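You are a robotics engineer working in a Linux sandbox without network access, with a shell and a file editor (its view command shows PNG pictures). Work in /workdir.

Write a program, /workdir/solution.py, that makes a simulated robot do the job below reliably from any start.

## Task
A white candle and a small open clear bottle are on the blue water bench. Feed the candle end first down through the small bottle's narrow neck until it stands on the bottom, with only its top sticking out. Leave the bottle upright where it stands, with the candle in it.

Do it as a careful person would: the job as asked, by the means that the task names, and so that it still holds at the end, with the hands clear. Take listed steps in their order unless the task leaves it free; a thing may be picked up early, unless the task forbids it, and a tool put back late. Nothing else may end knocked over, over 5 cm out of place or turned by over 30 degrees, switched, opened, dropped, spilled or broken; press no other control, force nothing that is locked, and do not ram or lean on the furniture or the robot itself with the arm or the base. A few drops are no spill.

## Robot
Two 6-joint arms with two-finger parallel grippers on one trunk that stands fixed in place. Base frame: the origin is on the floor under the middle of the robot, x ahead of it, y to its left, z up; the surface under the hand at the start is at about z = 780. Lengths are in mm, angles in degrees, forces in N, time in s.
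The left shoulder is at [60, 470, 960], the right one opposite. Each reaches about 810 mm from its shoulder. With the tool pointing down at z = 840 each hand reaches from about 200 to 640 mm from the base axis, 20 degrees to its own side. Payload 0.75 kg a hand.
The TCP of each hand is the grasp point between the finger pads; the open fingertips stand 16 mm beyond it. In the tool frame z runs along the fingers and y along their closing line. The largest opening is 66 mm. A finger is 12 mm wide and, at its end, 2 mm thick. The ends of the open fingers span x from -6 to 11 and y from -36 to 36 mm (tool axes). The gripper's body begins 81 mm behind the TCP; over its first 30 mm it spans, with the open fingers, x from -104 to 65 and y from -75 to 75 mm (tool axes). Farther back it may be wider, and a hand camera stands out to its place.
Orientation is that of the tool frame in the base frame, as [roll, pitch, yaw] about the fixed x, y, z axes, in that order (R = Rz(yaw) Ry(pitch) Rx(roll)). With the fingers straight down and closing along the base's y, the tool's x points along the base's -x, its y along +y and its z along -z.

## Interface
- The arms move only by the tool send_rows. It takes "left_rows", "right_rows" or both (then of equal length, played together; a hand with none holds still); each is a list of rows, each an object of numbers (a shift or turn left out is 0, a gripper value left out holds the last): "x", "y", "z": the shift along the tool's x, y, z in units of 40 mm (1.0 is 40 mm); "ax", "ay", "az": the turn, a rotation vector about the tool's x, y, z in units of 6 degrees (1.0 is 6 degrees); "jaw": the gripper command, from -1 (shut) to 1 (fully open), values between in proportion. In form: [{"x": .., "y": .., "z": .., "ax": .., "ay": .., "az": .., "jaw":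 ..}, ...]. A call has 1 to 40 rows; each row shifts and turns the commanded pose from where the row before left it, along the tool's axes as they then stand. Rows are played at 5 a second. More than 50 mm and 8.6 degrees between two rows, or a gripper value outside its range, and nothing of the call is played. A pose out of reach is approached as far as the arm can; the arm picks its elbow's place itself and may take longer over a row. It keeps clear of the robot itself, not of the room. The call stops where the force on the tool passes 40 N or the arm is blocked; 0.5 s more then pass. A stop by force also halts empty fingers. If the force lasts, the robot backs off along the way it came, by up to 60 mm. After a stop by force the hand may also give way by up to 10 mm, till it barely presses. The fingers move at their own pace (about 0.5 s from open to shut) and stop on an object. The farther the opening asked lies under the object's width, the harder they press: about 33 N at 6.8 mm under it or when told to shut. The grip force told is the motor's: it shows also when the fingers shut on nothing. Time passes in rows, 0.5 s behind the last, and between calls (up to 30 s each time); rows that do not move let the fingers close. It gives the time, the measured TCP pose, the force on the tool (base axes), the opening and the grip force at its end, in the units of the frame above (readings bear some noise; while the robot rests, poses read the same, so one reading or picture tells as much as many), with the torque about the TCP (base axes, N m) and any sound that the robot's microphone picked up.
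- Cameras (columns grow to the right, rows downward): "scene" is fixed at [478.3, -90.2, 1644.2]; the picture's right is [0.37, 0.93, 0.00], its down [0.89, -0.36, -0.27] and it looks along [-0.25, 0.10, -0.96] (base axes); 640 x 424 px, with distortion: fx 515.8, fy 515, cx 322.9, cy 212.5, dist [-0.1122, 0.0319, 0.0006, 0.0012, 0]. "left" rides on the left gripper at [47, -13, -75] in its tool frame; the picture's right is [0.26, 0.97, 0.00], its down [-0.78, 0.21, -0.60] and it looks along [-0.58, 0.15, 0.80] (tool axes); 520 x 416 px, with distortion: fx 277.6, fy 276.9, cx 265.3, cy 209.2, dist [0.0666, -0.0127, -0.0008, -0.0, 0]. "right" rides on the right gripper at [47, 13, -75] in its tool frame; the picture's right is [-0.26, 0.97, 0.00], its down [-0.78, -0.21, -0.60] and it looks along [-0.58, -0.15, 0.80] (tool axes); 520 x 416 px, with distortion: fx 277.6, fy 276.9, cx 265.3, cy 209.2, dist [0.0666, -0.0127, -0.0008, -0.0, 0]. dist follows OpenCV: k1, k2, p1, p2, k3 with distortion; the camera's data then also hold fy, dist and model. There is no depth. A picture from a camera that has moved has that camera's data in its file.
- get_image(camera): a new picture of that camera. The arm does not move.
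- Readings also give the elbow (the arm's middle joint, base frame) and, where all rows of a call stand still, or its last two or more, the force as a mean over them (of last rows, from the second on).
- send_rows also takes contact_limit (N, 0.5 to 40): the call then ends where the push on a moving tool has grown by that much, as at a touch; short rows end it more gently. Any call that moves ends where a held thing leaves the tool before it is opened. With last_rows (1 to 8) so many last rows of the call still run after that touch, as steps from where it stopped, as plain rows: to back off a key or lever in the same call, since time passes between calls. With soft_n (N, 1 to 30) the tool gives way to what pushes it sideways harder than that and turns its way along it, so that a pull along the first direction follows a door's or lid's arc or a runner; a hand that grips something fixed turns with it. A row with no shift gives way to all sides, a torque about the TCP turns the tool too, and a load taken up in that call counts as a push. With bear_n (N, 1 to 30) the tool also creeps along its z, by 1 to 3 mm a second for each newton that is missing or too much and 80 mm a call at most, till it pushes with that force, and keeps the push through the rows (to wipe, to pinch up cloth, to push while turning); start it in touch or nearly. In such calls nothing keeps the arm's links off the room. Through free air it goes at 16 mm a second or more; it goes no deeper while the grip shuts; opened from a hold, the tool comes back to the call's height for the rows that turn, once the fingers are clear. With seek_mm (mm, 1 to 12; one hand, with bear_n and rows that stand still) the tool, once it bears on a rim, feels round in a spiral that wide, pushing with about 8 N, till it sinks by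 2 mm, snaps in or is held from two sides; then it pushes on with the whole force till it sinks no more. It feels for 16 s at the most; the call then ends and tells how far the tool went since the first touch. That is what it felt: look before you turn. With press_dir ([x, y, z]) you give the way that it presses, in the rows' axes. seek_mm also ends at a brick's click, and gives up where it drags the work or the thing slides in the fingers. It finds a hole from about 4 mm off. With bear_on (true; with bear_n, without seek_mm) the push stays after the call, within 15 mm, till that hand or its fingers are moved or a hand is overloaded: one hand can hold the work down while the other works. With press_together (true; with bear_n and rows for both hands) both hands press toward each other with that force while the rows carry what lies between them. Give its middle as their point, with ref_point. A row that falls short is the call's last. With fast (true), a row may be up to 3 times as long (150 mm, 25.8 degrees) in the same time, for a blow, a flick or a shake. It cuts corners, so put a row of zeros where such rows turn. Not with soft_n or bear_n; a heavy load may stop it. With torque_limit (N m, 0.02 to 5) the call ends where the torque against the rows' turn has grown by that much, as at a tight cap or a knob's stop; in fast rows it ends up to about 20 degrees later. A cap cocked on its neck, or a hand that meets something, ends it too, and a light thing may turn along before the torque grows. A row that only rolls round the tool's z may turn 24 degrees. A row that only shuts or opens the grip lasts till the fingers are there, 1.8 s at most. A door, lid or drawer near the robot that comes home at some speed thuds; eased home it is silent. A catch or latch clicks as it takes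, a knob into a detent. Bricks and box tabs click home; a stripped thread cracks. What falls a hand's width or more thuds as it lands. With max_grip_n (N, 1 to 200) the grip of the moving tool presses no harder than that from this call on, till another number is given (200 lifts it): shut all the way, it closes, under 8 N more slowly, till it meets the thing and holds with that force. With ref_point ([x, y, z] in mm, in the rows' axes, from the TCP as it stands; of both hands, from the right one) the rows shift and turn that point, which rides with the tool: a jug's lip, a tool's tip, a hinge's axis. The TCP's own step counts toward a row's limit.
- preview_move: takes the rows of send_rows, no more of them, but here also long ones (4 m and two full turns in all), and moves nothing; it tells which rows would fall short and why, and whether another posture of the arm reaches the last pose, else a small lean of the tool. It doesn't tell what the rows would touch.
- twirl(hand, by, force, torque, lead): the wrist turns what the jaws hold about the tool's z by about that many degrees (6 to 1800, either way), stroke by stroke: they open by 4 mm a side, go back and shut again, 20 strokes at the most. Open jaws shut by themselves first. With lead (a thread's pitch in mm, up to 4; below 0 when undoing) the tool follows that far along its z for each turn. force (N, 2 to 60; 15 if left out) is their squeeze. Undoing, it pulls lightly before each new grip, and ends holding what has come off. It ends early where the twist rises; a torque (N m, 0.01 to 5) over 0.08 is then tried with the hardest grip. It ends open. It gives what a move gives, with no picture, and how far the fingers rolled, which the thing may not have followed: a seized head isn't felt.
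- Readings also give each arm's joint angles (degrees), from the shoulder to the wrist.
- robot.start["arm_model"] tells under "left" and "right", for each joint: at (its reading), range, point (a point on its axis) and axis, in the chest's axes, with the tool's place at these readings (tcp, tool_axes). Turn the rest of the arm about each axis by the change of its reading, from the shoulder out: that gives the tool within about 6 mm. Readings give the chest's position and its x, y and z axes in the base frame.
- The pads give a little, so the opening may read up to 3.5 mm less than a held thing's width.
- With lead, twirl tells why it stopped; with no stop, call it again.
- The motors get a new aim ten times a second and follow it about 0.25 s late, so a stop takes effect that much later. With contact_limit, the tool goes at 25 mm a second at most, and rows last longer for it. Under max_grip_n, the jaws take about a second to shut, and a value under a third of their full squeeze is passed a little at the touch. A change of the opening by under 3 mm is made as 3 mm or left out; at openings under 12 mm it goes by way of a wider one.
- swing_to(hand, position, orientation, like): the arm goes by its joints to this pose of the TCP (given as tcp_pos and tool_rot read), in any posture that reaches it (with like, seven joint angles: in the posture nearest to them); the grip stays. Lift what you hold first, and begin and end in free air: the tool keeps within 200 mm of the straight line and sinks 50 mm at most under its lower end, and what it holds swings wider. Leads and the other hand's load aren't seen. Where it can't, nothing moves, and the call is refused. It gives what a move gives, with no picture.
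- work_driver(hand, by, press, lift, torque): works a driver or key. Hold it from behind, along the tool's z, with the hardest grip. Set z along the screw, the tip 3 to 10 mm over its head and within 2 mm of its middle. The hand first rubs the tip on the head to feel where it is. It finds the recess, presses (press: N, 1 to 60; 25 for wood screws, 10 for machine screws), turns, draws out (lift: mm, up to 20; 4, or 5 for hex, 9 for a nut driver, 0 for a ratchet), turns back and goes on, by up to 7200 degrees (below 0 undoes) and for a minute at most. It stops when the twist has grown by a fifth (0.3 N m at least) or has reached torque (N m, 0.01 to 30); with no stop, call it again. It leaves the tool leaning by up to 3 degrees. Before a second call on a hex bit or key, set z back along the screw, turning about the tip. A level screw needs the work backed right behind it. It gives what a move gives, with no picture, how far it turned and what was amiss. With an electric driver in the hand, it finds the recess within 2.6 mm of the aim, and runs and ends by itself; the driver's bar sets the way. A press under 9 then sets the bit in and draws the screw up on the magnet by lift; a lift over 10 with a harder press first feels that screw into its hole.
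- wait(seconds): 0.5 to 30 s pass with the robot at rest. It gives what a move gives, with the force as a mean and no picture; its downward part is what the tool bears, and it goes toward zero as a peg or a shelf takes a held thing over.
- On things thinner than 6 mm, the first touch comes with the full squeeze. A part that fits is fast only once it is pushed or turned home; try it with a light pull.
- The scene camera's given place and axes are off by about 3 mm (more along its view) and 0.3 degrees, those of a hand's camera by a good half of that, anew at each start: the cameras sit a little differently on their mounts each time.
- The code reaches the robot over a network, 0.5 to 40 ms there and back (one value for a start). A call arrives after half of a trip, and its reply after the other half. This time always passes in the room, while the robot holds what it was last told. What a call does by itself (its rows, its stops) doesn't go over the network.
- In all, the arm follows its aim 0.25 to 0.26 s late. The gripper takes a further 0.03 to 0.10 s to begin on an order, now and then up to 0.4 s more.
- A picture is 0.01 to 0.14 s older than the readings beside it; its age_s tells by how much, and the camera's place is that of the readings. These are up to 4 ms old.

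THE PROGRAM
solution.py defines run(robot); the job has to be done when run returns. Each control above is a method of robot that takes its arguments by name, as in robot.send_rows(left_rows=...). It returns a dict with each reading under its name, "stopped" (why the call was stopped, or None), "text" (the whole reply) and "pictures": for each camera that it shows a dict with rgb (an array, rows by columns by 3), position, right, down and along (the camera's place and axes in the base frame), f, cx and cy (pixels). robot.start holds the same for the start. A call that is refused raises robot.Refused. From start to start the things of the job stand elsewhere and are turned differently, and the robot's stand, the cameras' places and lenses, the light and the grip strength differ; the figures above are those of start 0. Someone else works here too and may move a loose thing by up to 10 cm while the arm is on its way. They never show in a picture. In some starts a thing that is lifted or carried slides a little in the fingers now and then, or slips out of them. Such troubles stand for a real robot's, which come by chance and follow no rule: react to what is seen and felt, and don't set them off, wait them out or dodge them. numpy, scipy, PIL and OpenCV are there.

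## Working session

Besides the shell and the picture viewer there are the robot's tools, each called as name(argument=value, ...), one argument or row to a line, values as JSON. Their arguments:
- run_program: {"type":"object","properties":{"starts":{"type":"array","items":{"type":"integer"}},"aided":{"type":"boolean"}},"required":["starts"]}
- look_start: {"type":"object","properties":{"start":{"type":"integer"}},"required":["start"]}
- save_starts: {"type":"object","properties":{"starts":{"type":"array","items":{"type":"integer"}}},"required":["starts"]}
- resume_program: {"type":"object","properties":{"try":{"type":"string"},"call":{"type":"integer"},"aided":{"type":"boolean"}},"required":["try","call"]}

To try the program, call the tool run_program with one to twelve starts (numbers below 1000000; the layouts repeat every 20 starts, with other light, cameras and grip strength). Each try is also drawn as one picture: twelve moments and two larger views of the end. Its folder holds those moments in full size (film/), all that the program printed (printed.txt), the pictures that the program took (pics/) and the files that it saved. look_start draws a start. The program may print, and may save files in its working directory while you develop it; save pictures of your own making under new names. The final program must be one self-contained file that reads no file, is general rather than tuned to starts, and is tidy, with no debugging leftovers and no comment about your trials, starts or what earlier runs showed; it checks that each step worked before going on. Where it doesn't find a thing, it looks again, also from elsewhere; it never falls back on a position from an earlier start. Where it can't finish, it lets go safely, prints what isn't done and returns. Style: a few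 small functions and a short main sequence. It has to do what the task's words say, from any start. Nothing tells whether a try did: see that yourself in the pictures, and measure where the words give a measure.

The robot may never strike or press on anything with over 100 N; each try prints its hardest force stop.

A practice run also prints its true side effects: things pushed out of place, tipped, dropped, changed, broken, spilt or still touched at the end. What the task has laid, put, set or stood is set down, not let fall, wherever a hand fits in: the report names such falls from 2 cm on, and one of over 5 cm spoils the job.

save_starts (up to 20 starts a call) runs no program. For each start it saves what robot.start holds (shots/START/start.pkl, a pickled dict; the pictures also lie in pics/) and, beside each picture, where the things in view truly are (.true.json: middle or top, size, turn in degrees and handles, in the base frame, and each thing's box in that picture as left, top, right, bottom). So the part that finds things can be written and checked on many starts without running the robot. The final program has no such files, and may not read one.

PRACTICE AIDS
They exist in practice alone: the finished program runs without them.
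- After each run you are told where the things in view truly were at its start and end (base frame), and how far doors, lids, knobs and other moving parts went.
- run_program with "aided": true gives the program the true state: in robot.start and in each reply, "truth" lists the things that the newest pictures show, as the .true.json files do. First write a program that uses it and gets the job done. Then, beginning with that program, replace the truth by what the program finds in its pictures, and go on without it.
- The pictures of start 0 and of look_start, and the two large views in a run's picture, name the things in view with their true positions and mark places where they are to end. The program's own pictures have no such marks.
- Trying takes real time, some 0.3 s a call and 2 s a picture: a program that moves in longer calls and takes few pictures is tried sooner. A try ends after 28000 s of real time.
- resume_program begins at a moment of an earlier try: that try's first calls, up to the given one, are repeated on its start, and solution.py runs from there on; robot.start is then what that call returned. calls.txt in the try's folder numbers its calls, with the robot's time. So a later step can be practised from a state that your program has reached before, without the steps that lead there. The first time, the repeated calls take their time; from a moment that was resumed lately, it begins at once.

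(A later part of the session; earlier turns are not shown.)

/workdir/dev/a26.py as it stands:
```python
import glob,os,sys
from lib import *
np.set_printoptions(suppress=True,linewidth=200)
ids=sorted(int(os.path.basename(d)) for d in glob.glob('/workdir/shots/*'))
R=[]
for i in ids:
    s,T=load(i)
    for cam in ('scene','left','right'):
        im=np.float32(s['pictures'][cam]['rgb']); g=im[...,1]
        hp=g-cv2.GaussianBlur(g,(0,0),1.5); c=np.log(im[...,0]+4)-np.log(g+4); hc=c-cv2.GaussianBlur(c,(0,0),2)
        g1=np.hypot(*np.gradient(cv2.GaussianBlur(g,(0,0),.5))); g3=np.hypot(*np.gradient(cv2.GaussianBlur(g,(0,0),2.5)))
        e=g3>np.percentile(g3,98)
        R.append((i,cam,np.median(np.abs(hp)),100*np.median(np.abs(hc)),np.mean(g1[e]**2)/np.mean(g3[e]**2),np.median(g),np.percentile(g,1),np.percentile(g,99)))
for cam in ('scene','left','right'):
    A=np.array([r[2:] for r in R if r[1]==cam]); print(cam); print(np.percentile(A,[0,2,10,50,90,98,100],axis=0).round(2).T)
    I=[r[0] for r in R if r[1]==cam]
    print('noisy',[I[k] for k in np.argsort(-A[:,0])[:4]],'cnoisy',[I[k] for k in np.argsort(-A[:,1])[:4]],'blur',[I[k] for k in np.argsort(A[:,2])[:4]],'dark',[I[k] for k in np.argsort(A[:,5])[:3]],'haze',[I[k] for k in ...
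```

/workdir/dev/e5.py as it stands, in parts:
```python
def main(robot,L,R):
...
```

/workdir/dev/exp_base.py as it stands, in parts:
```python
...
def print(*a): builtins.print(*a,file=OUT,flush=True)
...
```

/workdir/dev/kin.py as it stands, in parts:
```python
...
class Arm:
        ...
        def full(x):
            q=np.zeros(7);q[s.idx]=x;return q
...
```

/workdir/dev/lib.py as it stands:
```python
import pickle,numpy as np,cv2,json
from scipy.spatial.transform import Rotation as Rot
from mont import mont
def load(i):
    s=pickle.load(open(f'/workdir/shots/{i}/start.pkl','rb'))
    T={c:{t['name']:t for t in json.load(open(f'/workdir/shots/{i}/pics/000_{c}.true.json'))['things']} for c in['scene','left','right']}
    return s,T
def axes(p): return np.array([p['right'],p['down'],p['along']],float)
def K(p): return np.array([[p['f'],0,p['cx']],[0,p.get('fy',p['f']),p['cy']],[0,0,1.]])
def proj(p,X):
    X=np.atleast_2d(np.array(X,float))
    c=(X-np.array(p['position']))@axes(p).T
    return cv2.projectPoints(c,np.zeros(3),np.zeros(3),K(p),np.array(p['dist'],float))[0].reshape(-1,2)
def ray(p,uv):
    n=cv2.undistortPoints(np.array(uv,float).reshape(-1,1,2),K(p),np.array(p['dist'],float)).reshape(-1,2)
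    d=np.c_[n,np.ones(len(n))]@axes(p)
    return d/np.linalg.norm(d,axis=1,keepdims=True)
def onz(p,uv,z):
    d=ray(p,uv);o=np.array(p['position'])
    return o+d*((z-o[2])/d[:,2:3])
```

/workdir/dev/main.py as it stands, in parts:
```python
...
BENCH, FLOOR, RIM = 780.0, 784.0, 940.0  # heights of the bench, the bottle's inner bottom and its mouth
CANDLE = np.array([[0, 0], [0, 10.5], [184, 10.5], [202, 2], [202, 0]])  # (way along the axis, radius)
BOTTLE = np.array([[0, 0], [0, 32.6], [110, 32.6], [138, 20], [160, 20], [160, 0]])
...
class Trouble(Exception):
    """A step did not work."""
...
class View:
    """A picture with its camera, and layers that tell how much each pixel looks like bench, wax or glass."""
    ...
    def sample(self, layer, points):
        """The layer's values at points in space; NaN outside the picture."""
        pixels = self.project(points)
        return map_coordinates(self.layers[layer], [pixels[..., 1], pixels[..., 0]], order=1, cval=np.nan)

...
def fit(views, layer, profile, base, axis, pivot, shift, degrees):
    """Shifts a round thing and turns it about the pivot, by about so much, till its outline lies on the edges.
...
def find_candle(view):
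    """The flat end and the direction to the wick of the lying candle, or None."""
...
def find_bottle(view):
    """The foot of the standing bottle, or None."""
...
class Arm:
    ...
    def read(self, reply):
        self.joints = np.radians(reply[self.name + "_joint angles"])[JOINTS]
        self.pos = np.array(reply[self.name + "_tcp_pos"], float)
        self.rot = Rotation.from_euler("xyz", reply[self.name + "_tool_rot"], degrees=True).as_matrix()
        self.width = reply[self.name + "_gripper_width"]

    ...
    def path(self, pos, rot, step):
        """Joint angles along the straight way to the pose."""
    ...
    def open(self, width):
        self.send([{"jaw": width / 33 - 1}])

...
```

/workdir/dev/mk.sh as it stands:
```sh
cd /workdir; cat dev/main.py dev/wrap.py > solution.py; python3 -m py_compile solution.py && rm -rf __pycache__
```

save_starts(
  starts=[3180,3181,3182,3183,3184,3185,3186,3187,3188,3189,3190,3191,3192,3193,3194,3195,3196,3197,3198,3199],
)

```text
shots/3180: start.pkl, pics/000_scene.true.json, pics/000_right.true.json, pics/000_left.true.json
shots/3181: start.pkl, pics/000_scene.true.json, pics/000_right.true.json, pics/000_left.true.json
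shots/3182: start.pkl, pics/000_scene.true.json, pics/000_right.true.json, pics/000_left.true.json
shots/3183: start.pkl, pics/000_scene.true.json, pics/000_right.true.json, pics/000_left.true.json
shots/3184: start.pkl, pics/000_scene.true.json, pics/000_right.true.json, pics/000_left.true.json
shots/3185: start.pkl, pics/000_scene.true.json, pics/000_right.true.json, pics/000_left.true.json
shots/3186: start.pkl, pics/000_scene.true.json, pics/000_right.true.json, pics/000_left.true.json
shots/3187: start.pkl, pics/000_scene.true.json, pics/000_right.true.json, pics/000_left.true.json
shots/3188: start.pkl, pics/000_scene.true.json, pics/000_right.true.json, pics/000_left.true.json
shots/3189: start.pkl, pics/000_scene.true.json, pics/000_right.true.json, pics/000_left.true.json
shots/3190: start.pkl, pics/000_scene.true.json, pics/000_right.true.json, pics/000_left.true.json
shots/3191: start.pkl, pics/000_scene.true.json, pics/000_right.true.json, pics/000_left.true.json
shots/3192: start.pkl, pics/000_scene.true.json, pics/000_right.true.json, pics/000_left.true.json
shots/3193: start.pkl, pics/000_scene.true.json, pics/000_right.true.json, pics/000_left.true.json
shots/3194: start.pkl, pics/000_scene.true.json, pics/000_right.true.json, pics/000_left.true.json
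shots/3195: start.pkl, pics/000_scene.true.json, pics/000_right.true.json, pics/000_left.true.json
shots/3196: start.pkl, pics/000_scene.true.json, pics/000_right.true.json, pics/000_left.true.json
shots/3197: start.pkl, pics/000_scene.true.json, pics/000_right.true.json, pics/000_left.true.json
shots/3198: start.pkl, pics/000_scene.true.json, pics/000_right.true.json, pics/000_left.true.json
shots/3199: start.pkl, pics/000_scene.true.json, pics/000_right.true.json, pics/000_left.true.json
```

save_starts(
  starts=[3200,3201,3202,3203,3204,3205,3206,3207,3208,3209,3210,3211,3212,3213,3214,3215,3216,3217,3218,3219],
)

```text
shots/3200: start.pkl, pics/000_scene.true.json, pics/000_right.true.json, pics/000_left.true.json
shots/3201: start.pkl, pics/000_scene.true.json, pics/000_right.true.json, pics/000_left.true.json
shots/3202: start.pkl, pics/000_scene.true.json, pics/000_right.true.json, pics/000_left.true.json
shots/3203: start.pkl, pics/000_scene.true.json, pics/000_right.true.json, pics/000_left.true.json
shots/3204: start.pkl, pics/000_scene.true.json, pics/000_right.true.json, pics/000_left.true.json
shots/3205: start.pkl, pics/000_scene.true.json, pics/000_right.true.json, pics/000_left.true.json
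shots/3206: start.pkl, pics/000_scene.true.json, pics/000_right.true.json, pics/000_left.true.json
shots/3207: start.pkl, pics/000_scene.true.json, pics/000_right.true.json, pics/000_left.true.json
shots/3208: start.pkl, pics/000_scene.true.json, pics/000_right.true.json, pics/000_left.true.json
shots/3209: start.pkl, pics/000_scene.true.json, pics/000_right.true.json, pics/000_left.true.json
shots/3210: start.pkl, pics/000_scene.true.json, pics/000_right.true.json, pics/000_left.true.json
shots/3211: start.pkl, pics/000_scene.true.json, pics/000_right.true.json, pics/000_left.true.json
shots/3212: start.pkl, pics/000_scene.true.json, pics/000_right.true.json, pics/000_left.true.json
shots/3213: start.pkl, pics/000_scene.true.json, pics/000_right.true.json, pics/000_left.true.json
shots/3214: start.pkl, pics/000_scene.true.json, pics/000_right.true.json, pics/000_left.true.json
shots/3215: start.pkl, pics/000_scene.true.json, pics/000_right.true.json, pics/000_left.true.json
shots/3216: start.pkl, pics/000_scene.true.json, pics/000_right.true.json, pics/000_left.true.json
shots/3217: start.pkl, pics/000_scene.true.json, pics/000_right.true.json, pics/000_left.true.json
shots/3218: start.pkl, pics/000_scene.true.json, pics/000_right.true.json, pics/000_left.true.json
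shots/3219: start.pkl, pics/000_scene.true.json, pics/000_right.true.json, pics/000_left.true.json
```

save_starts(
  starts=[3220,3221,3222,3223,3224,3225,3226,3227,3228,3229,3230,3231,3232,3233,3234,3235,3236,3237,3238,3239],
)

```text
shots/3220: start.pkl, pics/000_scene.true.json, pics/000_right.true.json, pics/000_left.true.json
shots/3221: start.pkl, pics/000_scene.true.json, pics/000_right.true.json, pics/000_left.true.json
shots/3222: start.pkl, pics/000_scene.true.json, pics/000_right.true.json, pics/000_left.true.json
shots/3223: start.pkl, pics/000_scene.true.json, pics/000_right.true.json, pics/000_left.true.json
shots/3224: start.pkl, pics/000_scene.true.json, pics/000_right.true.json, pics/000_left.true.json
shots/3225: start.pkl, pics/000_scene.true.json, pics/000_right.true.json, pics/000_left.true.json
shots/3226: start.pkl, pics/000_scene.true.json, pics/000_right.true.json, pics/000_left.true.json
shots/3227: start.pkl, pics/000_scene.true.json, pics/000_right.true.json, pics/000_left.true.json
shots/3228: start.pkl, pics/000_scene.true.json, pics/000_right.true.json, pics/000_left.true.json
shots/3229: start.pkl, pics/000_scene.true.json, pics/000_right.true.json, pics/000_left.true.json
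shots/3230: start.pkl, pics/000_scene.true.json, pics/000_right.true.json, pics/000_left.true.json
shots/3231: start.pkl, pics/000_scene.true.json, pics/000_right.true.json, pics/000_left.true.json
shots/3232: start.pkl, pics/000_scene.true.json, pics/000_right.true.json, pics/000_left.true.json
shots/3233: start.pkl, pics/000_scene.true.json, pics/000_right.true.json, pics/000_left.true.json
shots/3234: start.pkl, pics/000_scene.true.json, pics/000_right.true.json, pics/000_left.true.json
shots/3235: start.pkl, pics/000_scene.true.json, pics/000_right.true.json, pics/000_left.true.json
shots/3236: start.pkl, pics/000_scene.true.json, pics/000_right.true.json, pics/000_left.true.json
shots/3237: start.pkl, pics/000_scene.true.json, pics/000_right.true.json, pics/000_left.true.json
shots/3238: start.pkl, pics/000_scene.true.json, pics/000_right.true.json, pics/000_left.true.json
shots/3239: start.pkl, pics/000_scene.true.json, pics/000_right.true.json, pics/000_left.true.json
```

save_starts(
  starts=[3240,3241,3242,3243,3244,3245,3246,3247,3248,3249,3250,3251,3252,3253,3254,3255,3256,3257,3258,3259],
)

```text
shots/3240: start.pkl, pics/000_scene.true.json, pics/000_right.true.json, pics/000_left.true.json
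shots/3241: start.pkl, pics/000_scene.true.json, pics/000_right.true.json, pics/000_left.true.json
shots/3242: start.pkl, pics/000_scene.true.json, pics/000_right.true.json, pics/000_left.true.json
shots/3243: start.pkl, pics/000_scene.true.json, pics/000_right.true.json, pics/000_left.true.json
shots/3244: start.pkl, pics/000_scene.true.json, pics/000_right.true.json, pics/000_left.true.json
shots/3245: start.pkl, pics/000_scene.true.json, pics/000_right.true.json, pics/000_left.true.json
shots/3246: start.pkl, pics/000_scene.true.json, pics/000_right.true.json, pics/000_left.true.json
shots/3247: start.pkl, pics/000_scene.true.json, pics/000_right.true.json, pics/000_left.true.json
shots/3248: start.pkl, pics/000_scene.true.json, pics/000_right.true.json, pics/000_left.true.json
shots/3249: start.pkl, pics/000_scene.true.json, pics/000_right.true.json, pics/000_left.true.json
shots/3250: start.pkl, pics/000_scene.true.json, pics/000_right.true.json, pics/000_left.true.json
shots/3251: start.pkl, pics/000_scene.true.json, pics/000_right.true.json, pics/000_left.true.json
shots/3252: start.pkl, pics/000_scene.true.json, pics/000_right.true.json, pics/000_left.true.json
shots/3253: start.pkl, pics/000_scene.true.json, pics/000_right.true.json, pics/000_left.true.json
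shots/3254: start.pkl, pics/000_scene.true.json, pics/000_right.true.json, pics/000_left.true.json
shots/3255: start.pkl, pics/000_scene.true.json, pics/000_right.true.json, pics/000_left.true.json
shots/3256: start.pkl, pics/000_scene.true.json, pics/000_right.true.json, pics/000_left.true.json
shots/3257: start.pkl, pics/000_scene.true.json, pics/000_right.true.json, pics/000_left.true.json
shots/3258: start.pkl, pics/000_scene.true.json, pics/000_right.true.json, pics/000_left.true.json
shots/3259: start.pkl, pics/000_scene.true.json, pics/000_right.true.json, pics/000_left.true.json
```

save_starts(
  starts=[3260,3261,3262,3263,3264,3265,3266,3267,3268,3269,3270,3271,3272,3273,3274,3275,3276,3277,3278,3279],
)

```text
shots/3260: start.pkl, pics/000_scene.true.json, pics/000_right.true.json, pics/000_left.true.json
shots/3261: start.pkl, pics/000_scene.true.json, pics/000_right.true.json, pics/000_left.true.json
shots/3262: start.pkl, pics/000_scene.true.json, pics/000_right.true.json, pics/000_left.true.json
shots/3263: start.pkl, pics/000_scene.true.json, pics/000_right.true.json, pics/000_left.true.json
shots/3264: start.pkl, pics/000_scene.true.json, pics/000_right.true.json, pics/000_left.true.json
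shots/3265: start.pkl, pics/000_scene.true.json, pics/000_right.true.json, pics/000_left.true.json
shots/3266: start.pkl, pics/000_scene.true.json, pics/000_right.true.json, pics/000_left.true.json
shots/3267: start.pkl, pics/000_scene.true.json, pics/000_right.true.json, pics/000_left.true.json
shots/3268: start.pkl, pics/000_scene.true.json, pics/000_right.true.json, pics/000_left.true.json
shots/3269: start.pkl, pics/000_scene.true.json, pics/000_right.true.json, pics/000_left.true.json
shots/3270: start.pkl, pics/000_scene.true.json, pics/000_right.true.json, pics/000_left.true.json
shots/3271: start.pkl, pics/000_scene.true.json, pics/000_right.true.json, pics/000_left.true.json
shots/3272: start.pkl, pics/000_scene.true.json, pics/000_right.true.json, pics/000_left.true.json
shots/3273: start.pkl, pics/000_scene.true.json, pics/000_right.true.json, pics/000_left.true.json
shots/3274: start.pkl, pics/000_scene.true.json, pics/000_right.true.json, pics/000_left.true.json
shots/3275: start.pkl, pics/000_scene.true.json, pics/000_right.true.json, pics/000_left.true.json
shots/3276: start.pkl, pics/000_scene.true.json, pics/000_right.true.json, pics/000_left.true.json
shots/3277: start.pkl, pics/000_scene.true.json, pics/000_right.true.json, pics/000_left.true.json
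shots/3278: start.pkl, pics/000_scene.true.json, pics/000_right.true.json, pics/000_left.true.json
shots/3279: start.pkl, pics/000_scene.true.json, pics/000_right.true.json, pics/000_left.true.json
```

save_starts(
  starts=[3280,3281,3282,3283,3284,3285,3286,3287,3288,3289,3290,3291,3292,3293,3294,3295,3296,3297,3298,3299],
)

```text
shots/3280: start.pkl, pics/000_scene.true.json, pics/000_right.true.json, pics/000_left.true.json
shots/3281: start.pkl, pics/000_scene.true.json, pics/000_right.true.json, pics/000_left.true.json
shots/3282: start.pkl, pics/000_scene.true.json, pics/000_right.true.json, pics/000_left.true.json
shots/3283: start.pkl, pics/000_scene.true.json, pics/000_right.true.json, pics/000_left.true.json
shots/3284: start.pkl, pics/000_scene.true.json, pics/000_right.true.json, pics/000_left.true.json
shots/3285: start.pkl, pics/000_scene.true.json, pics/000_right.true.json, pics/000_left.true.json
shots/3286: start.pkl, pics/000_scene.true.json, pics/000_right.true.json, pics/000_left.true.json
shots/3287: start.pkl, pics/000_scene.true.json, pics/000_right.true.json, pics/000_left.true.json
shots/3288: start.pkl, pics/000_scene.true.json, pics/000_right.true.json, pics/000_left.true.json
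shots/3289: start.pkl, pics/000_scene.true.json, pics/000_right.true.json, pics/000_left.true.json
shots/3290: start.pkl, pics/000_scene.true.json, pics/000_right.true.json, pics/000_left.true.json
shots/3291: start.pkl, pics/000_scene.true.json, pics/000_right.true.json, pics/000_left.true.json
shots/3292: start.pkl, pics/000_scene.true.json, pics/000_right.true.json, pics/000_left.true.json
shots/3293: start.pkl, pics/000_scene.true.json, pics/000_right.true.json, pics/000_left.true.json
shots/3294: start.pkl, pics/000_scene.true.json, pics/000_right.true.json, pics/000_left.true.json
shots/3295: start.pkl, pics/000_scene.true.json, pics/000_right.true.json, pics/000_left.true.json
shots/3296: start.pkl, pics/000_scene.true.json, pics/000_right.true.json, pics/000_left.true.json
shots/3297: start.pkl, pics/000_scene.true.json, pics/000_right.true.json, pics/000_left.true.json
shots/3298: start.pkl, pics/000_scene.true.json, pics/000_right.true.json, pics/000_left.true.json
shots/3299: start.pkl, pics/000_scene.true.json, pics/000_right.true.json, pics/000_left.true.json
```

```bash
cd /workdir/dev && sed -i 's/^ids=/np.set_printoptions(suppress=True,linewidth=200)\nids=/' a25.py && python3 a25.py | grep '^(' ; python3 a26.py; df -h /workdir | tail -1; nproc
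```

```text
(2011, 'left') [   0.05    0.14    4.92 2831.      0.01]
(3022, 'right') [  -0.33   -0.07    4.97 3612.      0.  ]
(3025, 'right') [  -0.3    -0.05    5.39 3385.      0.01]
(3035, 'right') [  -0.23    0.03    3.73 2947.      0.  ]
(3050, 'scene') [  -0.32   -0.05    4.91 4799.      0.  ]
(3065, 'scene') [  -0.3    -0.05    5.02 3580.      0.  ]
(3076, 'scene') [  -0.21   -0.19    4.96 3070.      0.  ]
(3087, 'right') [  -0.19    0.04    5.43 3291.      0.06]
(3106, 'right') [  -0.22   -0.      5.47 3245.      0.03]
(3139, 'scene') [  -0.35   -0.07    4.85 4637.      0.  ]
(3149, 'scene') [  -0.16    0.11    4.94 4486.      0.  ]
(3165, 'left') [  -0.33   -0.06    5.21 2489.      0.02]
(3180, 'left') [  -0.1     0.08    5.01 2494.      0.  ]
(3235, 'scene') [  -0.31   -0.06    5.09 3552.      0.  ]
(3295, 'left') [  -0.11    0.07    4.91 2918.      0.  ]
(3299, 'right') [  -0.3    -0.05    5.3  3042.      0.  ]
scene
[[  0.58   0.62   0.71   1.06   1.62   1.86   2.03]
 [  0.47   0.49   0.54   0.75   1.13   1.32   1.49]
 [  3.54   3.86   4.11   4.76   5.36   5.88   6.22]
 [ 68.    77.    82.    91.   100.   109.   121.  ]
 [ 10.    13.    16.    20.    26.1   30.    35.  ]
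 [155.   162.76 174.   195.   224.1  242.24 255.  ]]
noisy [3222, 3041, 3133, 3283] cnoisy [3283, 3111, 3133, 3156] blur [3071, 3021, 3058, 3174] dark [3044, 3190, 3154] haze [3278, 3213, 3108]
left
[[  0.58   0.61   0.67   0.99   1.63   1.76   1.85]
 [  0.47   0.56   0.62   0.87   1.36   1.49   1.6 ]
 [  2.7    2.98   3.21   3.99   4.88   5.2    5.39]
 [ 65.    71.38  79.9   94.   109.   121.86 145.  ]
 [ 13.    15.    17.    21.    26.    29.    35.  ]
 [138.   159.52 182.   217.5  251.1  255.   255.  ]]
noisy [3147, 3291, 3149, 3233] cnoisy [3158, 3136, 3062, 3169] blur [3127, 3058, 3124, 3298] dark [3205, 3176, 3111] haze [3259, 13, 3018]
right
[[  0.5    0.54   0.6    0.89   1.5    1.69   1.81]
 [  0.42   0.46   0.52   0.73   1.15   1.34   1.98]
 [  2.82   3.03   3.32   4.     4.98   5.35   5.52]
 [ 22.    72.    80.9  100.   117.   123.62 159.  ]
 [  1.    15.    18.    23.    28.    31.    40.  ]
 [ 48.   158.76 173.   194.   223.1  246.62 255.  ]]
noisy [3221, 3087, 19, 3150] cnoisy [3035, 3221, 10, 19] blur [3096, 3147, 10, 3126] dark [3035, 3158, 3067] haze [3087, 3106, 3025]
/dev/vda        252G  5.8G   76G   8% /
2
```

```bash
cd /workdir && ls shots | wc -l && sed -n 59,96p dev/main.py && ls runs | wc -l && du -sh runs
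```

```text
320
# ---------------------------------------------------------------- seeing

class View:
    """A picture with its camera, and layers that tell how much each pixel looks like bench, wax or glass."""

    def __init__(self, picture, slack):
        self.slack = slack  # degrees by which the camera's given axes may be off
        self.eye = np.array(picture["position"], float)
        self.axes = np.array([picture[key] for key in ("right", "down", "along")], float)
        self.focal = np.array([picture["f"], picture.get("fy", picture["f"])])
        self.centre = np.array([picture["cx"], picture["cy"]])
        self.dist = np.array(picture.get("dist", np.zeros(5)), float)
        r, g, b = np.log(cv2.GaussianBlur(np.float32(picture["rgb"]), (0, 0), 0.8) + 4).transpose(2, 0, 1)
        red, yellow = r - g, g - b
        blue = (red < -0.12) & (red > -0.4) & (np.abs(yellow) < 0.12) & (g > 4.5)
        cast = np.median([red[blue], yellow[blue]], axis=1) if blue.mean() > 0.03 else (-0.21, 0.01)
        red, yellow, lit = red - cast[0], yellow - cast[1], np.clip((g - 4.1) / 0.4, 0, 1)
        self.layers = {
            "bench": lit * np.exp(-(red / 0.15) ** 2 - (yellow / 0.12) ** 2),
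            "wax": lit * np.exp(-((red - 0.21) / 0.13) ** 2 - ((yellow - 0.07) / 0.18) ** 2),
            "glass": lit * np.exp(-((red - 0.055) / 0.11) ** 2 - ((yellow - 0.085) / 0.06) ** 2),
        }

    def project(self, points):
        seen = (points - self.eye) @ self.axes.T
        xy = seen[..., :2] / np.maximum(seen[..., 2:], 1)
        r2 = np.minimum((xy ** 2).sum(-1, keepdims=True), 2)
        k1, k2, p1, p2, k3 = self.dist
        skew = np.array([p2, p1])
        xy = xy * (1 + r2 * (k1 + r2 * (k2 + r2 * k3)) + 2 * (xy @ skew)[..., None]) + r2 * skew
        return xy * self.focal + self.centre

    def sample(self, layer, points):
        """The layer's values at points in space; NaN outside the picture."""
        pixels = self.project(points)
        return map_coordinates(self.layers[layer], [pixels[..., 1], pixels[..., 0]], order=1, cval=np.nan)

    def patches(self, layer, height):
105
3.3G	runs
```

```bash
cd /workdir && cat > dev/a28.py <<'E'
# geometric bench-colour estimate against the colour-prior one, on logged pictures
import sys,glob,pickle,numpy as np,cv2
sys.path.insert(0,'dev'); from main import *
np.set_printoptions(suppress=True,linewidth=200,precision=2)
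G=np.mgrid[280:521:4,-400:401:4,780:781].reshape(3,-1).T.astype(float)
R=[]
for d in sorted(glob.glob('runs/0*_start*')):
    n=int(d.split('/')[1][:3])
    if n not in (11,12,14,16,18,21,22): continue
    L=pickle.load(open(d+'/log.pkl','rb'))
    for i,(t,r) in enumerate(L):
        if not t.startswith('pic '): continue
        c=t[4:]; p=r['pictures'][c]; v=View(p,1)
        lr,g,lb=np.log(cv2.GaussianBlur(np.float32(p['rgb']),(0,0),.8)+4).transpose(2,0,1)
        red,yel=lr-g,g-lb
        blue=(red<-.12)&(red>-.4)&(abs(yel)<.12)&(g>4.5)
        old=np.median([red[blue],yel[blue],g[blue]],axis=1) if blue.mean()>.03 else np.full(3,np.nan)
        v.layers=dict(r=red,y=yel,g=g)
        ok=(G-v.eye)@v.axes[2]>20
        S=np.array([v.sample(k,G[ok]) for k in 'ryg']); S=S[:,np.isfinite(S[0])]
        A=S[:,S[2]>np.median(S[2])]; B=S[:,S[2]>np.percentile(S[2],90)-.5]
        R.append((d,i,c,S.shape[1],*old,*np.median(A,1),*np.median(B,1)))
pickle.dump(R,open('dev/est.pkl','wb'))
E
time python3 dev/a28.py; cat > dev/a29.py <<'E'
import pickle,numpy as np
np.set_printoptions(suppress=True,linewidth=200,precision=2)
R=pickle.load(open('dev/est.pkl','rb'))
for c in ('scene','left','right'):
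    Q=[r for r in R if r[2]==c and '2011' not in r[0]]; A=np.array([r[3:] for r in Q])
    print(c,len(A),'n',np.percentile(A[:,0],[0,1,50]))
    for k,nm in ((4,'half'),(7,'p90')):
        D=A[:,k:k+3]-A[:,1:4]; print(nm); print(np.nanpercentile(D,[0,1,10,50,90,99,100],axis=0).T)
    sp=[np.ptp([r[12] for r in Q if r[0]==d]) for d in set(r[0] for r in Q)]; print('level spread within a run',np.percentile(sp,[10,50,90,100]))
E
python3 dev/a29.py
```

```text
scene 98 n [ 9157.  9157. 11500.]
half
[[-0.01 -0.01  0.    0.01  0.02  0.02  0.02]
 [-0.   -0.   -0.   -0.    0.    0.    0.  ]
 [ 0.03  0.05  0.06  0.1   0.14  0.16  0.18]]
p90
[[-0.   -0.    0.    0.01  0.01  0.02  0.02]
 [-0.   -0.    0.    0.    0.    0.01  0.01]
 [-0.02 -0.01  0.01  0.05  0.09  0.11  0.11]]
level spread within a run [0.   0.01 0.03 0.04]
left 402 n [1768.   2067.44 4206.5 ]
half
[[-0.    0.    0.01  0.02  0.05  0.07  0.08]
 [-0.01 -0.    0.    0.    0.01  0.02  0.02]
 [-0.1  -0.07  0.    0.05  0.13  0.27  0.34]]
p90
[[-0.    0.    0.01  0.02  0.05  0.07  0.09]
 [-0.   -0.    0.    0.01  0.01  0.02  0.03]
 [-0.1  -0.08 -0.02  0.03  0.11  0.26  0.35]]
level spread within a run [0.07 0.14 0.2  0.31]
right 892 n [ 5547.    8107.46 10841.  ]
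half
[[-0.   -0.    0.    0.01  0.02  0.03  0.04]
 [-0.   -0.    0.    0.    0.01  0.02  0.02]
 [-0.03 -0.    0.03  0.1   0.14  0.17  0.19]]
p90
[[-0.01 -0.01 -0.    0.01  0.02  0.03  0.03]
 [-0.   -0.    0.    0.01  0.01  0.02  0.03]
 [-0.04 -0.02  0.01  0.06  0.11  0.14  0.18]]
level spread within a run [0.12 0.16 0.21 0.23]
real	0m22.878s
user	0m18.138s
sys	0m1.019s
```

```bash
cd /workdir && cp dev/main.py dev/main_v3.py && python3 - <<'E'
p='dev/main.py'; s=open(p).read()
def rep(a,b):
    global s
    assert s.count(a)==1,a
    s=s.replace(a,b)
rep('''        r, g, b = np.log(cv2.GaussianBlur(np.float32(picture["rgb"]), (0, 0), 0.8) + 4).transpose(2, 0, 1)
''','''        r, g, b = np.log(cv2.GaussianBlur(self.balanced(picture["rgb"]), (0, 0), 0.8) + 4).transpose(2, 0, 1)
''')
rep('''    def project(self, points):
''','''    def balanced(self, rgb):
        """The picture without its camera's exposure and colour cast, going by the lit middle of the bench."""
        pixels = self.project(np.mgrid[280:521:4, -400:401:4, BENCH:BENCH + 1].reshape(3, -1).T)
        column, row = pixels[((pixels > 0) & (pixels < rgb.shape[1::-1])).all(1)].astype(int).T
        if len(row) < 100:
            raise Trouble("the camera does not see the bench")
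        colours = rgb[row, column] + 0.5
        gain = BENCH_COLOUR / np.median(colours[colours[:, 1] > 0.6 * np.percentile(colours[:, 1], 90)], axis=0)
        return np.float32(np.minimum(rgb * gain, 255 * gain.min()))  # what is burnt out stays white

    def project(self, points):
''')
rep('''CANDLE = np.array''','''BENCH_COLOUR = np.array([128, 158, 156])
CANDLE = np.array''')
open(p,'w').write(s)
E
cat > dev/reg.py <<'E'
# replays logged fits with the present vision, on original and on degraded pictures
import sys,glob,pickle,importlib,numpy as np,cv2
from multiprocessing import Pool
sys.path.insert(0,'/workdir/dev'); M=importlib.import_module(sys.argv[1])
np.set_printoptions(suppress=True,linewidth=200,precision=2)
cv2.setNumThreads(1)
VAR={'same':(1,1,1),'warm':(1.3,1,.88),'cool':(.85,1,1.1),'purple':(1,1,1.25),'dark':(.24,.24,.24),'b13':(1.3,)*3,'b15':(1.5,)*3,'b17':(1.7,)*3}
def degrade(p,k):
    if k=='same': return p
    a=np.float32(p['rgb'])*VAR[k]
    if k=='dark': a=a+np.random.default_rng(0).normal(size=a.shape[:2])[...,None]*.8+cv2.GaussianBlur(np.random.default_rng(1).normal(size=a.shape),(0,0),1)*1.5
    return dict(p,rgb=np.uint8(np.clip(a.round(),0,255)))
def one(job):
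    d,k=job; L=pickle.load(open(d+'/log.pkl','rb')); out=[]; cache={}
    for i,(t,r) in enumerate(L):
        if t=='pic scene' and i<6:
            v=M.View(degrade(r['pictures']['scene'],k),.5); out.append((d,i,'scene',M.find_bottle(v) is not None,M.find_candle(v) is not None,0,0))
    for i,layer,a,res,eyes in pickle.load(open(d+'/fits.pkl','rb')):
        if L[i][0]=='pic scene': continue
        idx=[j for j in range(i+1) if L[j][0]==L[i][0]][-len(eyes):]; vs=[]
        for j,(e,ax) in zip(idx,eyes):
            if j not in cache: cache[j]=M.View(degrade(L[j][1]['pictures'][L[j][0][4:]],k),3.)
            v=cache[j]; v.eye,v.axes=e,ax; vs.append(v)
        b,ax,m=M.fit(vs,layer,*a)
        kind='watch' if layer=='glass' else ('pick' if L[i][0]=='pic left' else 'high' if len(a[0])==5 else 'sunk')
        s=160 if layer=='glass' else 0 if kind=='high' else 170
        out.append((d,i,kind,m,res[2],np.linalg.norm(b+s*ax-res[0]-s*res[1]),np.degrees(np.linalg.norm(ax-res[1]))))
    return out
if __name__=='__main__':
    ds=[d for d in sorted(glob.glob('/workdir/runs/02[12]_start*')) if '2011' not in d and '2017' not in d]
    for k in sys.argv[2:]:
        R=sum(Pool(2).map(one,[(d,k) for d in ds]),[]); pickle.dump(R,open(f'/workdir/dev/reg_{k}.pkl','wb'))
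        S=np.array([r[3:5] for r in R if r[2]=='scene']); print(k,'scene bottle/candle found',S.sum(0),'of',len(S))
        for kind,th in (('pick',.5),('watch',.7),('high',.4),('sunk',.4)):
            A=np.array([r[3:] for r in R if r[2]==kind])
            print(f'   {kind:5} n {len(A)} fail {(A[:,0]<th).sum()} match',np.percentile(A[:,0],[0,5,50]),'was',np.percentile(A[:,1],[0,5,50]),'dpos',np.percentile(A[:,2],[50,95,100]),'dang',np.percentile(A[:,3],[50,95,100]))
E
export OMP_NUM_THREADS=1 OPENBLAS_NUM_THREADS=1; time python3 dev/reg.py main same warm cool purple dark b13 b15 b17
```

```text
same scene bottle/candle found [20 20] of 20
   pick  n 116 fail 0 match [0.79 0.86 0.97] was [0.74 0.85 0.96] dpos [ 0.6   2.63 14.35] dang [0.13 0.68 4.68]
   watch n 366 fail 0 match [0.79 0.83 0.92] was [0.76 0.83 0.92] dpos [ 0.72  7.83 10.06] dang [0.09 0.9  1.13]
   high  n 49 fail 0 match [0.78 0.81 0.96] was [0.77 0.8  0.95] dpos [0.05 0.4  0.6 ] dang [0.02 0.1  0.17]
   sunk  n 120 fail 0 match [0.49 0.59 0.82] was [0.49 0.61 0.81] dpos [0.14 1.72 2.96] dang [0.06 0.5  1.21]
warm scene bottle/candle found [19 20] of 20
   pick  n 116 fail 0 match [0.82 0.86 0.96] was [0.74 0.85 0.96] dpos [ 1.34  5.19 14.21] dang [0.34 1.29 4.53]
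   watch n 366 fail 42 match [0.12 0.51 0.91] was [0.76 0.83 0.92] dpos [ 1.25 12.4  24.17] dang [0.17 1.42 3.1 ]
   high  n 49 fail 0 match [0.74 0.81 0.96] was [0.77 0.8  0.95] dpos [0.31 1.1  1.35] dang [0.1  0.19 0.24]
   sunk  n 120 fail 0 match [0.51 0.59 0.8 ] was [0.49 0.61 0.81] dpos [0.28 2.01 2.61] dang [0.17 0.7  1.58]
cool scene bottle/candle found [20 20] of 20
   pick  n 116 fail 0 match [0.81 0.86 0.96] was [0.74 0.85 0.96] dpos [ 0.9   3.27 14.38] dang [0.22 0.76 4.66]
   watch n 366 fail 0 match [0.79 0.83 0.91] was [0.76 0.83 0.92] dpos [ 0.81  7.85 10.59] dang [0.1  0.88 1.21]
   high  n 49 fail 0 match [0.77 0.83 0.95] was [0.77 0.8  0.95] dpos [0.12 0.42 0.58] dang [0.04 0.13 0.19]
   sunk  n 120 fail 0 match [0.46 0.59 0.82] was [0.49 0.61 0.81] dpos [0.18 1.62 2.89] dang [0.08 0.36 1.2 ]
purple scene bottle/candle found [20 20] of 20
   pick  n 116 fail 0 match [0.77 0.87 0.96] was [0.74 0.85 0.96] dpos [ 1.14  4.56 14.31] dang [0.27 0.93 4.65]
   watch n 366 fail 2 match [0.64 0.82 0.91] was [0.76 0.83 0.92] dpos [ 0.96  8.3  13.85] dang [0.12 0.92 1.15]
   high  n 49 fail 0 match [0.74 0.8  0.95] was [0.77 0.8  0.95] dpos [0.19 0.38 0.84] dang [0.07 0.17 0.21]
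   sunk  n 120 fail 0 match [0.49 0.59 0.82] was [0.49 0.61 0.81] dpos [0.26 1.54 2.88] dang [0.13 0.52 1.25]
dark scene bottle/candle found [20 20] of 20
   pick  n 116 fail 0 match [0.75 0.79 0.93] was [0.74 0.85 0.96] dpos [0.71 3.32 6.68] dang [0.22 0.78 1.82]
   watch n 366 fail 3 match [0.68 0.76 0.87] was [0.76 0.83 0.92] dpos [1.56 6.82 8.55] dang [0.33 0.87 1.68]
   high  n 49 fail 0 match [0.78 0.83 0.95] was [0.77 0.8  0.95] dpos [0.22 0.56 0.63] dang [0.07 0.16 0.23]
   sunk  n 120 fail 0 match [0.49 0.59 0.81] was [0.49 0.61 0.81] dpos [0.25 2.4  3.18] dang [0.17 0.62 1.76]
b13 scene bottle/candle found [19 20] of 20
   pick  n 116 fail 0 match [0.81 0.87 0.96] was [0.74 0.85 0.96] dpos [ 1.33  5.59 14.22] dang [0.34 1.28 4.49]
   watch n 366 fail 44 match [0.14 0.48 0.91] was [0.76 0.83 0.92] dpos [ 1.27 11.63 24.6 ] dang [0.17 1.54 3.55]
   high  n 49 fail 0 match [0.74 0.8  0.96] was [0.77 0.8  0.95] dpos [0.3  1.1  1.36] dang [0.1  0.19 0.24]
   sunk  n 120 fail 0 match [0.51 0.59 0.8 ] was [0.49 0.61 0.81] dpos [0.29 2.2  2.75] dang [0.17 0.71 1.6 ]
b15 scene bottle/candle found [10 20] of 20
   pick  n 116 fail 1 match [0.48 0.76 0.94] was [0.74 0.85 0.96] dpos [ 2.6  21.42 24.95] dang [0.52 6.09 9.19]
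   watch n 366 fail 238 match [0.   0.   0.51] was [0.76 0.83 0.92] dpos [ 7.92 41.55 66.  ] dang [ 1.36  8.16 16.97]
   high  n 49 fail 0 match [0.58 0.66 0.9 ] was [0.77 0.8  0.95] dpos [ 0.74  9.48 11.94] dang [0.14 0.53 1.4 ]
   sunk  n 120 fail 0 match [0.54 0.59 0.77] was [0.49 0.61 0.81] dpos [0.62 3.4  5.02] dang [0.47 1.41 2.35]
b17 scene bottle/candle found [ 0 19] of 20
   pick  n 116 fail 3 match [0.41 0.58 0.89] was [0.74 0.85 0.96] dpos [ 5.61 28.6  37.21] dang [0.95 5.47 7.63]
   watch n 366 fail 344 match [0.   0.   0.09] was [0.76 0.83 0.92] dpos [17.16 57.11 77.18] dang [ 2.91 10.73 19.48]
   high  n 49 fail 0 match [0.42 0.54 0.74] was [0.77 0.8  0.95] dpos [ 1.83 11.71 13.46] dang [0.31 0.91 1.64]
   sunk  n 120 fail 0 match [0.41 0.51 0.68] was [0.49 0.61 0.81] dpos [1.66 4.78 6.65] dang [0.79 2.03 2.44]
real	3m25.257s
user	6m3.447s
sys	0m10.397s
```

```bash
cd /workdir && sh dev/mk.sh && grep -c "def balanced" solution.py
```

```text
1
```

run_program(
  starts=[2011,3035,3076,3087,3106,3025],
  aided=true,
)

```text
start 2011: the program ran to its end; ended at 88 s after 60 calls; force stops 0; side effects: none; picture: runs/038_start2011/film.png
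truly, at the start (base frame, mm): candle middle [370.0, 170.0, 789.0], turned 0.0 degrees; school bottle top [379.0, -47.0, 784.0], turned 95.0 degrees; school water bottle middle [379.0, -47.0, 860.0], turned 95.0 degrees; bottle cap middle [350.0, -170.0, 788.0], turned -90.0 degrees; urn tap lever middle [485.0, -240.0, 953.0], turned to 0.0 degrees (shut 0.0, open 60.0); urn heat dial middle [532.0, -180.0, 831.0], turned to 180.0 degrees (shut 180.0, open 0.0); hand-wash bucket tap middle [545.0, 420.0, 1009.0], turned to 0.0 degrees (shut 0.0, open 90.0); catch basin middle [470.0, 420.0, 815.0], turned 134.0 degrees; urn middle [615.0, -240.0, 975.0], turned -90.0 degrees; bottled water with its pump middle [657.0, 90.0, 960.0], turned -90.0 degrees; bottle pump middle [690.0, 90.0, 1178.0], slid to -0.0 (shut 0.0, open 26.0); hand-wash bucket middle [677.0, 420.0, 1080.0], turned -90.0 degrees; urn lid middle [641.0, -240.0, 1187.0], turned -90.0 degrees; bucket riser middle [700.0, 420.0, 870.0], turned -90.0 degrees; bucket lid middle [700.0, 420.0, 1197.0], turned -93.0 degrees; blue drinking cup middle [371.0, 620.0, 833.0], turned -12.0 degrees
truly, at the end (base frame, mm): candle middle [381.0, -48.0, 884.0], turned 17.0 degrees; urn tap lever middle [485.0, -240.0, 953.0], turned to 0.0 degrees (shut 0.0, open 60.0); hand-wash bucket tap middle [545.0, 420.0, 1009.0], turned to 0.0 degrees (shut 0.0, open 90.0); bottle cap middle [350.0, -170.0, 788.0], turned -90.0 degrees; catch basin middle [470.0, 420.0, 815.0], turned 134.0 degrees; school water bottle middle [379.0, -47.0, 860.0], turned 95.0 degrees; urn heat dial middle [532.0, -180.0, 831.0], turned to 180.0 degrees (shut 180.0, open 0.0); blue drinking cup middle [371.0, 620.0, 833.0],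 turned -12.0 degrees; urn lid middle [641.0, -240.0, 1187.0], turned -90.0 degrees; urn middle [615.0, -240.0, 975.0], turned -90.0 degrees; hand-wash bucket middle [677.0, 420.0, 1080.0], turned -90.0 degrees
truly, parts that move: urn tap lever turns from 0 (shut) to 60 (open) degrees: 0 at the start, 0 to 0 on the way, 0 at the end; urn heat dial turns from 180 (shut) to 0 (open) degrees: 180 at the start, 180 to 180 on the way, 180 at the end; hand-wash bucket tap turns from 0 (shut) to 90 (open) degrees: 0 at the start, 0 to 0 on the way, 0 at the end; bottle pump slides from 0 (shut) to 26 (open) mm: -0 at the start, -0 to -0 on the way, -0 at the end
The candle stands in the bottle.

start 3035: the program ran to its end; ended at 181 s after 137 calls; force stops 0; side effects: none; picture: runs/038_start3035/film.png
truly, at the start (base frame, mm): candle middle [370.0, 70.0, 789.0], turned 0.0 degrees; school bottle top [382.0, -107.0, 784.0], turned 59.0 degrees; school water bottle middle [382.0, -107.0, 860.0], turned 59.0 degrees; urn tap lever middle [485.0, -340.0, 953.0], turned to 0.0 degrees (shut 0.0, open 60.0); bottle cap middle [350.0, -270.0, 788.0], turned -90.0 degrees; urn heat dial middle [532.0, -280.0, 831.0], turned to 180.0 degrees (shut 180.0, open 0.0); urn middle [615.0, -340.0, 975.0], turned -90.0 degrees; bottled water with its pump middle [657.0, -10.0, 960.0], turned -90.0 degrees; hand-wash bucket tap middle [545.0, 320.0, 1009.0], turned to 0.0 degrees (shut 0.0, open 90.0); catch basin middle [470.0, 320.0, 815.0], turned 134.0 degrees
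truly, at the end (base frame, mm): candle middle [379.0, -107.0, 884.0], turned -75.0 degrees; school bottle top [382.0, -107.0, 784.0], turned 59.0 degrees; urn tap lever middle [485.0, -340.0, 953.0], turned to 0.0 degrees (shut 0.0, open 60.0); hand-wash bucket tap middle [545.0, 320.0, 1009.0], turned to 0.0 degrees (shut 0.0, open 90.0); bottle cap middle [350.0, -270.0, 788.0], turned -90.0 degrees; blue drinking cup middle [371.0, 520.0, 833.0], turned -12.0 degrees; school water bottle middle [382.0, -107.0, 860.0], turned 59.0 degrees; catch basin middle [470.0, 320.0, 815.0], turned 134.0 degrees; urn heat dial middle [532.0, -280.0, 831.0], turned to 180.0 degrees (shut 180.0, open 0.0); urn middle [615.0, -340.0, 975.0], turned -90.0 degrees; hand-wash bucket middle [677.0, 320.0, 1080.0], turned -90.0 degrees
truly, parts that move: urn tap lever turns from 0 (shut) to 60 (open) degrees: 0 at the start, 0 to 0 on the way, 0 at the end; urn heat dial turns from 180 (shut) to 0 (open) degrees: 180 at the start, 180 to 180 on the way, 180 at the end; hand-wash bucket tap turns from 0 (shut) to 90 (open) degrees: 0 at the start, 0 to 0 on the way, 0 at the end; water treatment plunger slides from 0 (shut) to 16 (open) mm: -0 at the start, -0 to -0 on the way, -0 at the end
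The candle stands in the bottle.

start 3076: the program ran to its end; ended at 112 s after 84 calls; force stops 0; side effects: none; picture: runs/038_start3076/film.png
truly, at the start (base frame, mm): candle middle [370.0, 170.0, 789.0], turned 0.0 degrees; school bottle top [343.0, 15.0, 784.0], turned 20.0 degrees; school water bottle middle [343.0, 15.0, 860.0], turned 20.0 degrees; bottle cap middle [350.0, -170.0, 788.0], turned -90.0 degrees; urn tap lever middle [485.0, -240.0, 953.0], turned to 0.0 degrees (shut 0.0, open 60.0); catch basin middle [470.0, 420.0, 815.0], turned 134.0 degrees; urn heat dial middle [532.0, -180.0, 831.0], turned to 180.0 degrees (shut 180.0, open 0.0); bottled water with its pump middle [657.0, 90.0, 960.0], turned -90.0 degrees; urn middle [615.0, -240.0, 975.0], turned -90.0 degrees; blue drinking cup middle [371.0, 620.0, 833.0], turned -12.0 degrees; hand-wash bucket middle [677.0, 420.0, 1080.0], turned -90.0 degrees; bucket riser middle [700.0, 420.0, 870.0], turned -90.0 degrees
truly, at the end (base frame, mm): candle middle [347.0, 15.0, 884.0], turned 15.0 degrees; school bottle top [343.0, 15.0, 784.0], turned 20.0 degrees; urn tap lever middle [485.0, -240.0, 953.0], turned to 0.0 degrees (shut 0.0, open 60.0); bottle cap middle [350.0, -170.0, 788.0], turned -90.0 degrees; catch basin middle [470.0, 420.0, 815.0], turned 134.0 degrees; urn heat dial middle [532.0, -180.0, 831.0], turned to 180.0 degrees (shut 180.0, open 0.0); school water bottle middle [343.0, 15.0, 860.0], turned 20.0 degrees; urn middle [615.0, -240.0, 975.0], turned -90.0 degrees
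truly, parts that move: urn tap lever turns from 0 (shut) to 60 (open) degrees: 0 at the start, 0 to 0 on the way, 0 at the end; urn heat dial turns from 180 (shut) to 0 (open) degrees: 180 at the start, 180 to 180 on the way, 180 at the end; hand-wash bucket tap turns from 0 (shut) to 90 (open) degrees: 0 at the start, 0 to 0 on the way, 0 at the end
The candle stands in the bottle.

start 3087: the program ran to its end; ended at 1727 s after 1207 calls; force stops 0; side effects: none; picture: runs/038_start3087/film.png
truly, at the start (base frame, mm): candle middle [370.0, 120.0, 789.0], turned 0.0 degrees; school bottle top [365.0, -93.0, 784.0], turned -83.0 degrees; school water bottle middle [365.0, -93.0, 860.0], turned -83.0 degrees; bottle cap middle [350.0, -220.0, 788.0], turned -90.0 degrees; urn heat dial middle [532.0, -230.0, 831.0], turned to 180.0 degrees (shut 180.0, open 0.0); hand-wash bucket tap middle [545.0, 370.0, 1009.0], turned to 0.0 degrees (shut 0.0, open 90.0); catch basin middle [470.0, 370.0, 815.0], turned 134.0 degrees; urn middle [615.0, -290.0, 975.0], turned -90.0 degrees; bottled water with its pump middle [657.0, 40.0, 960.0], turned -90.0 degrees; hand-wash bucket middle [677.0, 370.0, 1080.0], turned -90.0 degrees
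truly, at the end (base frame, mm): candle middle [341.0, 121.0, 789.0], turned -2.0 degrees; urn tap lever middle [485.0, -290.0, 953.0], turned to 0.0 degrees (shut 0.0, open 60.0); hand-wash bucket tap middle [545.0, 370.0, 1009.0], turned to 0.0 degrees (shut 0.0, open 90.0); bottle cap middle [350.0, -220.0, 788.0], turned -90.0 degrees; catch basin middle [470.0, 370.0, 815.0], turned 134.0 degrees; school water bottle middle [365.0, -93.0, 860.0], turned -83.0 degrees; blue drinking cup middle [371.0, 570.0, 833.0], turned -12.0 degrees; urn heat dial middle [532.0, -230.0, 831.0], turned to 180.0 degrees (shut 180.0, open 0.0); urn middle [615.0, -290.0, 975.0], turned -90.0 degrees; hand-wash bucket middle [677.0, 370.0, 1080.0], turned -90.0 degrees
truly, parts that move: urn heat dial turns from 180 (shut) to 0 (open) degrees: 180 at the start, 180 to 180 on the way, 180 at the end; hand-wash bucket tap turns from 0 (shut) to 90 (open) degrees: 0 at the start, 0 to 0 on the way, 0 at the end; urn tap lever turns from 0 (shut) to 60 (open) degrees: 0 at the start, 0 to 0 on the way, 0 at the end; water treatment plunger slides from 0 (shut) to 16 (open) mm: -0 at the start, -0 to -0 on the way, -0 at the end
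Not done: the bottle is not where it was.

start 3106: the program ran to its end; ended at 164 s after 117 calls; force stops 0; side effects: none; picture: runs/038_start3106/film.png
truly, at the start (base frame, mm): candle middle [370.0, 120.0, 789.0], turned 0.0 degrees; school bottle top [383.0, -97.0, 784.0], turned 70.0 degrees; school water bottle middle [383.0, -97.0, 860.0], turned 70.0 degrees; urn tap lever middle [485.0, -290.0, 953.0], turned to 0.0 degrees (shut 0.0, open 60.0); bottle cap middle [350.0, -220.0, 788.0], turned -90.0 degrees; urn heat dial middle [532.0, -230.0, 831.0], turned to 180.0 degrees (shut 180.0, open 0.0); hand-wash bucket tap middle [545.0, 370.0, 1009.0], turned to 0.0 degrees (shut 0.0, open 90.0); catch basin middle [470.0, 370.0, 815.0], turned 134.0 degrees; bottled water with its pump middle [657.0, 40.0, 960.0], turned -90.0 degrees
truly, at the end (base frame, mm): candle middle [386.0, -94.0, 884.0], turned 1.0 degrees; school bottle top [383.0, -97.0, 784.0], turned 70.0 degrees; urn tap lever middle [485.0, -290.0, 953.0], turned to 0.0 degrees (shut 0.0, open 60.0); hand-wash bucket tap middle [545.0, 370.0, 1009.0], turned to 0.0 degrees (shut 0.0, open 90.0); bottle cap middle [350.0, -220.0, 788.0], turned -90.0 degrees; catch basin middle [470.0, 370.0, 815.0], turned 134.0 degrees; school water bottle middle [383.0, -97.0, 860.0], turned 70.0 degrees; blue drinking cup middle [371.0, 570.0, 833.0], turned -12.0 degrees; urn heat dial middle [532.0, -230.0, 831.0], turned to 180.0 degrees (shut 180.0, open 0.0); hand-wash bucket middle [677.0, 370.0, 1080.0], turned -90.0 degrees; urn middle [615.0, -290.0, 975.0], turned -90.0 degrees
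truly, parts that move: urn tap lever turns from 0 (shut) to 60 (open) degrees: 0 at the start, 0 to 0 on the way, 0 at the end; urn heat dial turns from 180 (shut) to 0 (open) degrees: 180 at the start, 180 to 180 on the way, 180 at the end; hand-wash bucket tap turns from 0 (shut) to 90 (open) degrees: 0 at the start, 0 to 0 on the way, 0 at the end
The candle stands in the bottle.

start 3025: the program ran to its end; ended at 90 s after 64 calls; force stops 0; side effects: none; picture: runs/038_start3025/film.png
truly, at the start (base frame, mm): candle middle [320.0, 70.0, 789.0], turned 0.0 degrees; school bottle top [337.0, -138.0, 784.0], turned -63.0 degrees; school water bottle middle [337.0, -138.0, 860.0], turned -63.0 degrees; urn tap lever middle [435.0, -340.0, 953.0], turned to 0.0 degrees (shut 0.0, open 60.0); catch basin middle [420.0, 320.0, 815.0], turned 134.0 degrees; bottle cap middle [300.0, -270.0, 788.0], turned -90.0 degrees; urn heat dial middle [482.0, -280.0, 831.0], turned to 180.0 degrees (shut 180.0, open 0.0); bottled water with its pump middle [607.0, -10.0, 960.0], turned -90.0 degrees; hand-wash bucket middle [627.0, 320.0, 1080.0], turned -90.0 degrees; bucket riser middle [650.0, 320.0, 870.0], turned -90.0 degrees; urn middle [565.0, -340.0, 975.0], turned -90.0 degrees; blue drinking cup middle [321.0, 520.0, 833.0], turned -12.0 degrees
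truly, at the end (base frame, mm): candle middle [341.0, -137.0, 884.0], turned 7.0 degrees; school bottle top [337.0, -138.0, 784.0], turned -63.0 degrees; urn tap lever middle [435.0, -340.0, 953.0], turned to 0.0 degrees (shut 0.0, open 60.0); bottle cap middle [300.0, -270.0, 788.0], turned -90.0 degrees; school water bottle middle [337.0, -138.0, 860.0], turned -63.0 degrees; catch basin middle [420.0, 320.0, 815.0], turned 134.0 degrees; blue drinking cup middle [321.0, 520.0, 833.0], turned -12.0 degrees; urn heat dial middle [482.0, -280.0, 831.0], turned to 180.0 degrees (shut 180.0, open 0.0); hand-wash bucket middle [627.0, 320.0, 1080.0], turned -90.0 degrees; urn middle [565.0, -340.0, 975.0], turned -90.0 degrees; bucket riser middle [650.0, 320.0, 870.0], turned -90.0 degrees
truly, parts that move: urn tap lever turns from 0 (shut) to 60 (open) degrees: 0 at the start, 0 to 0 on the way, 0 at the end; urn heat dial turns from 180 (shut) to 0 (open) degrees: 180 at the start, 180 to 180 on the way, 180 at the end; hand-wash bucket tap turns from 0 (shut) to 90 (open) degrees: 0 at the start, 0 to 0 on the way, 0 at the end
The candle stands in the bottle.
```

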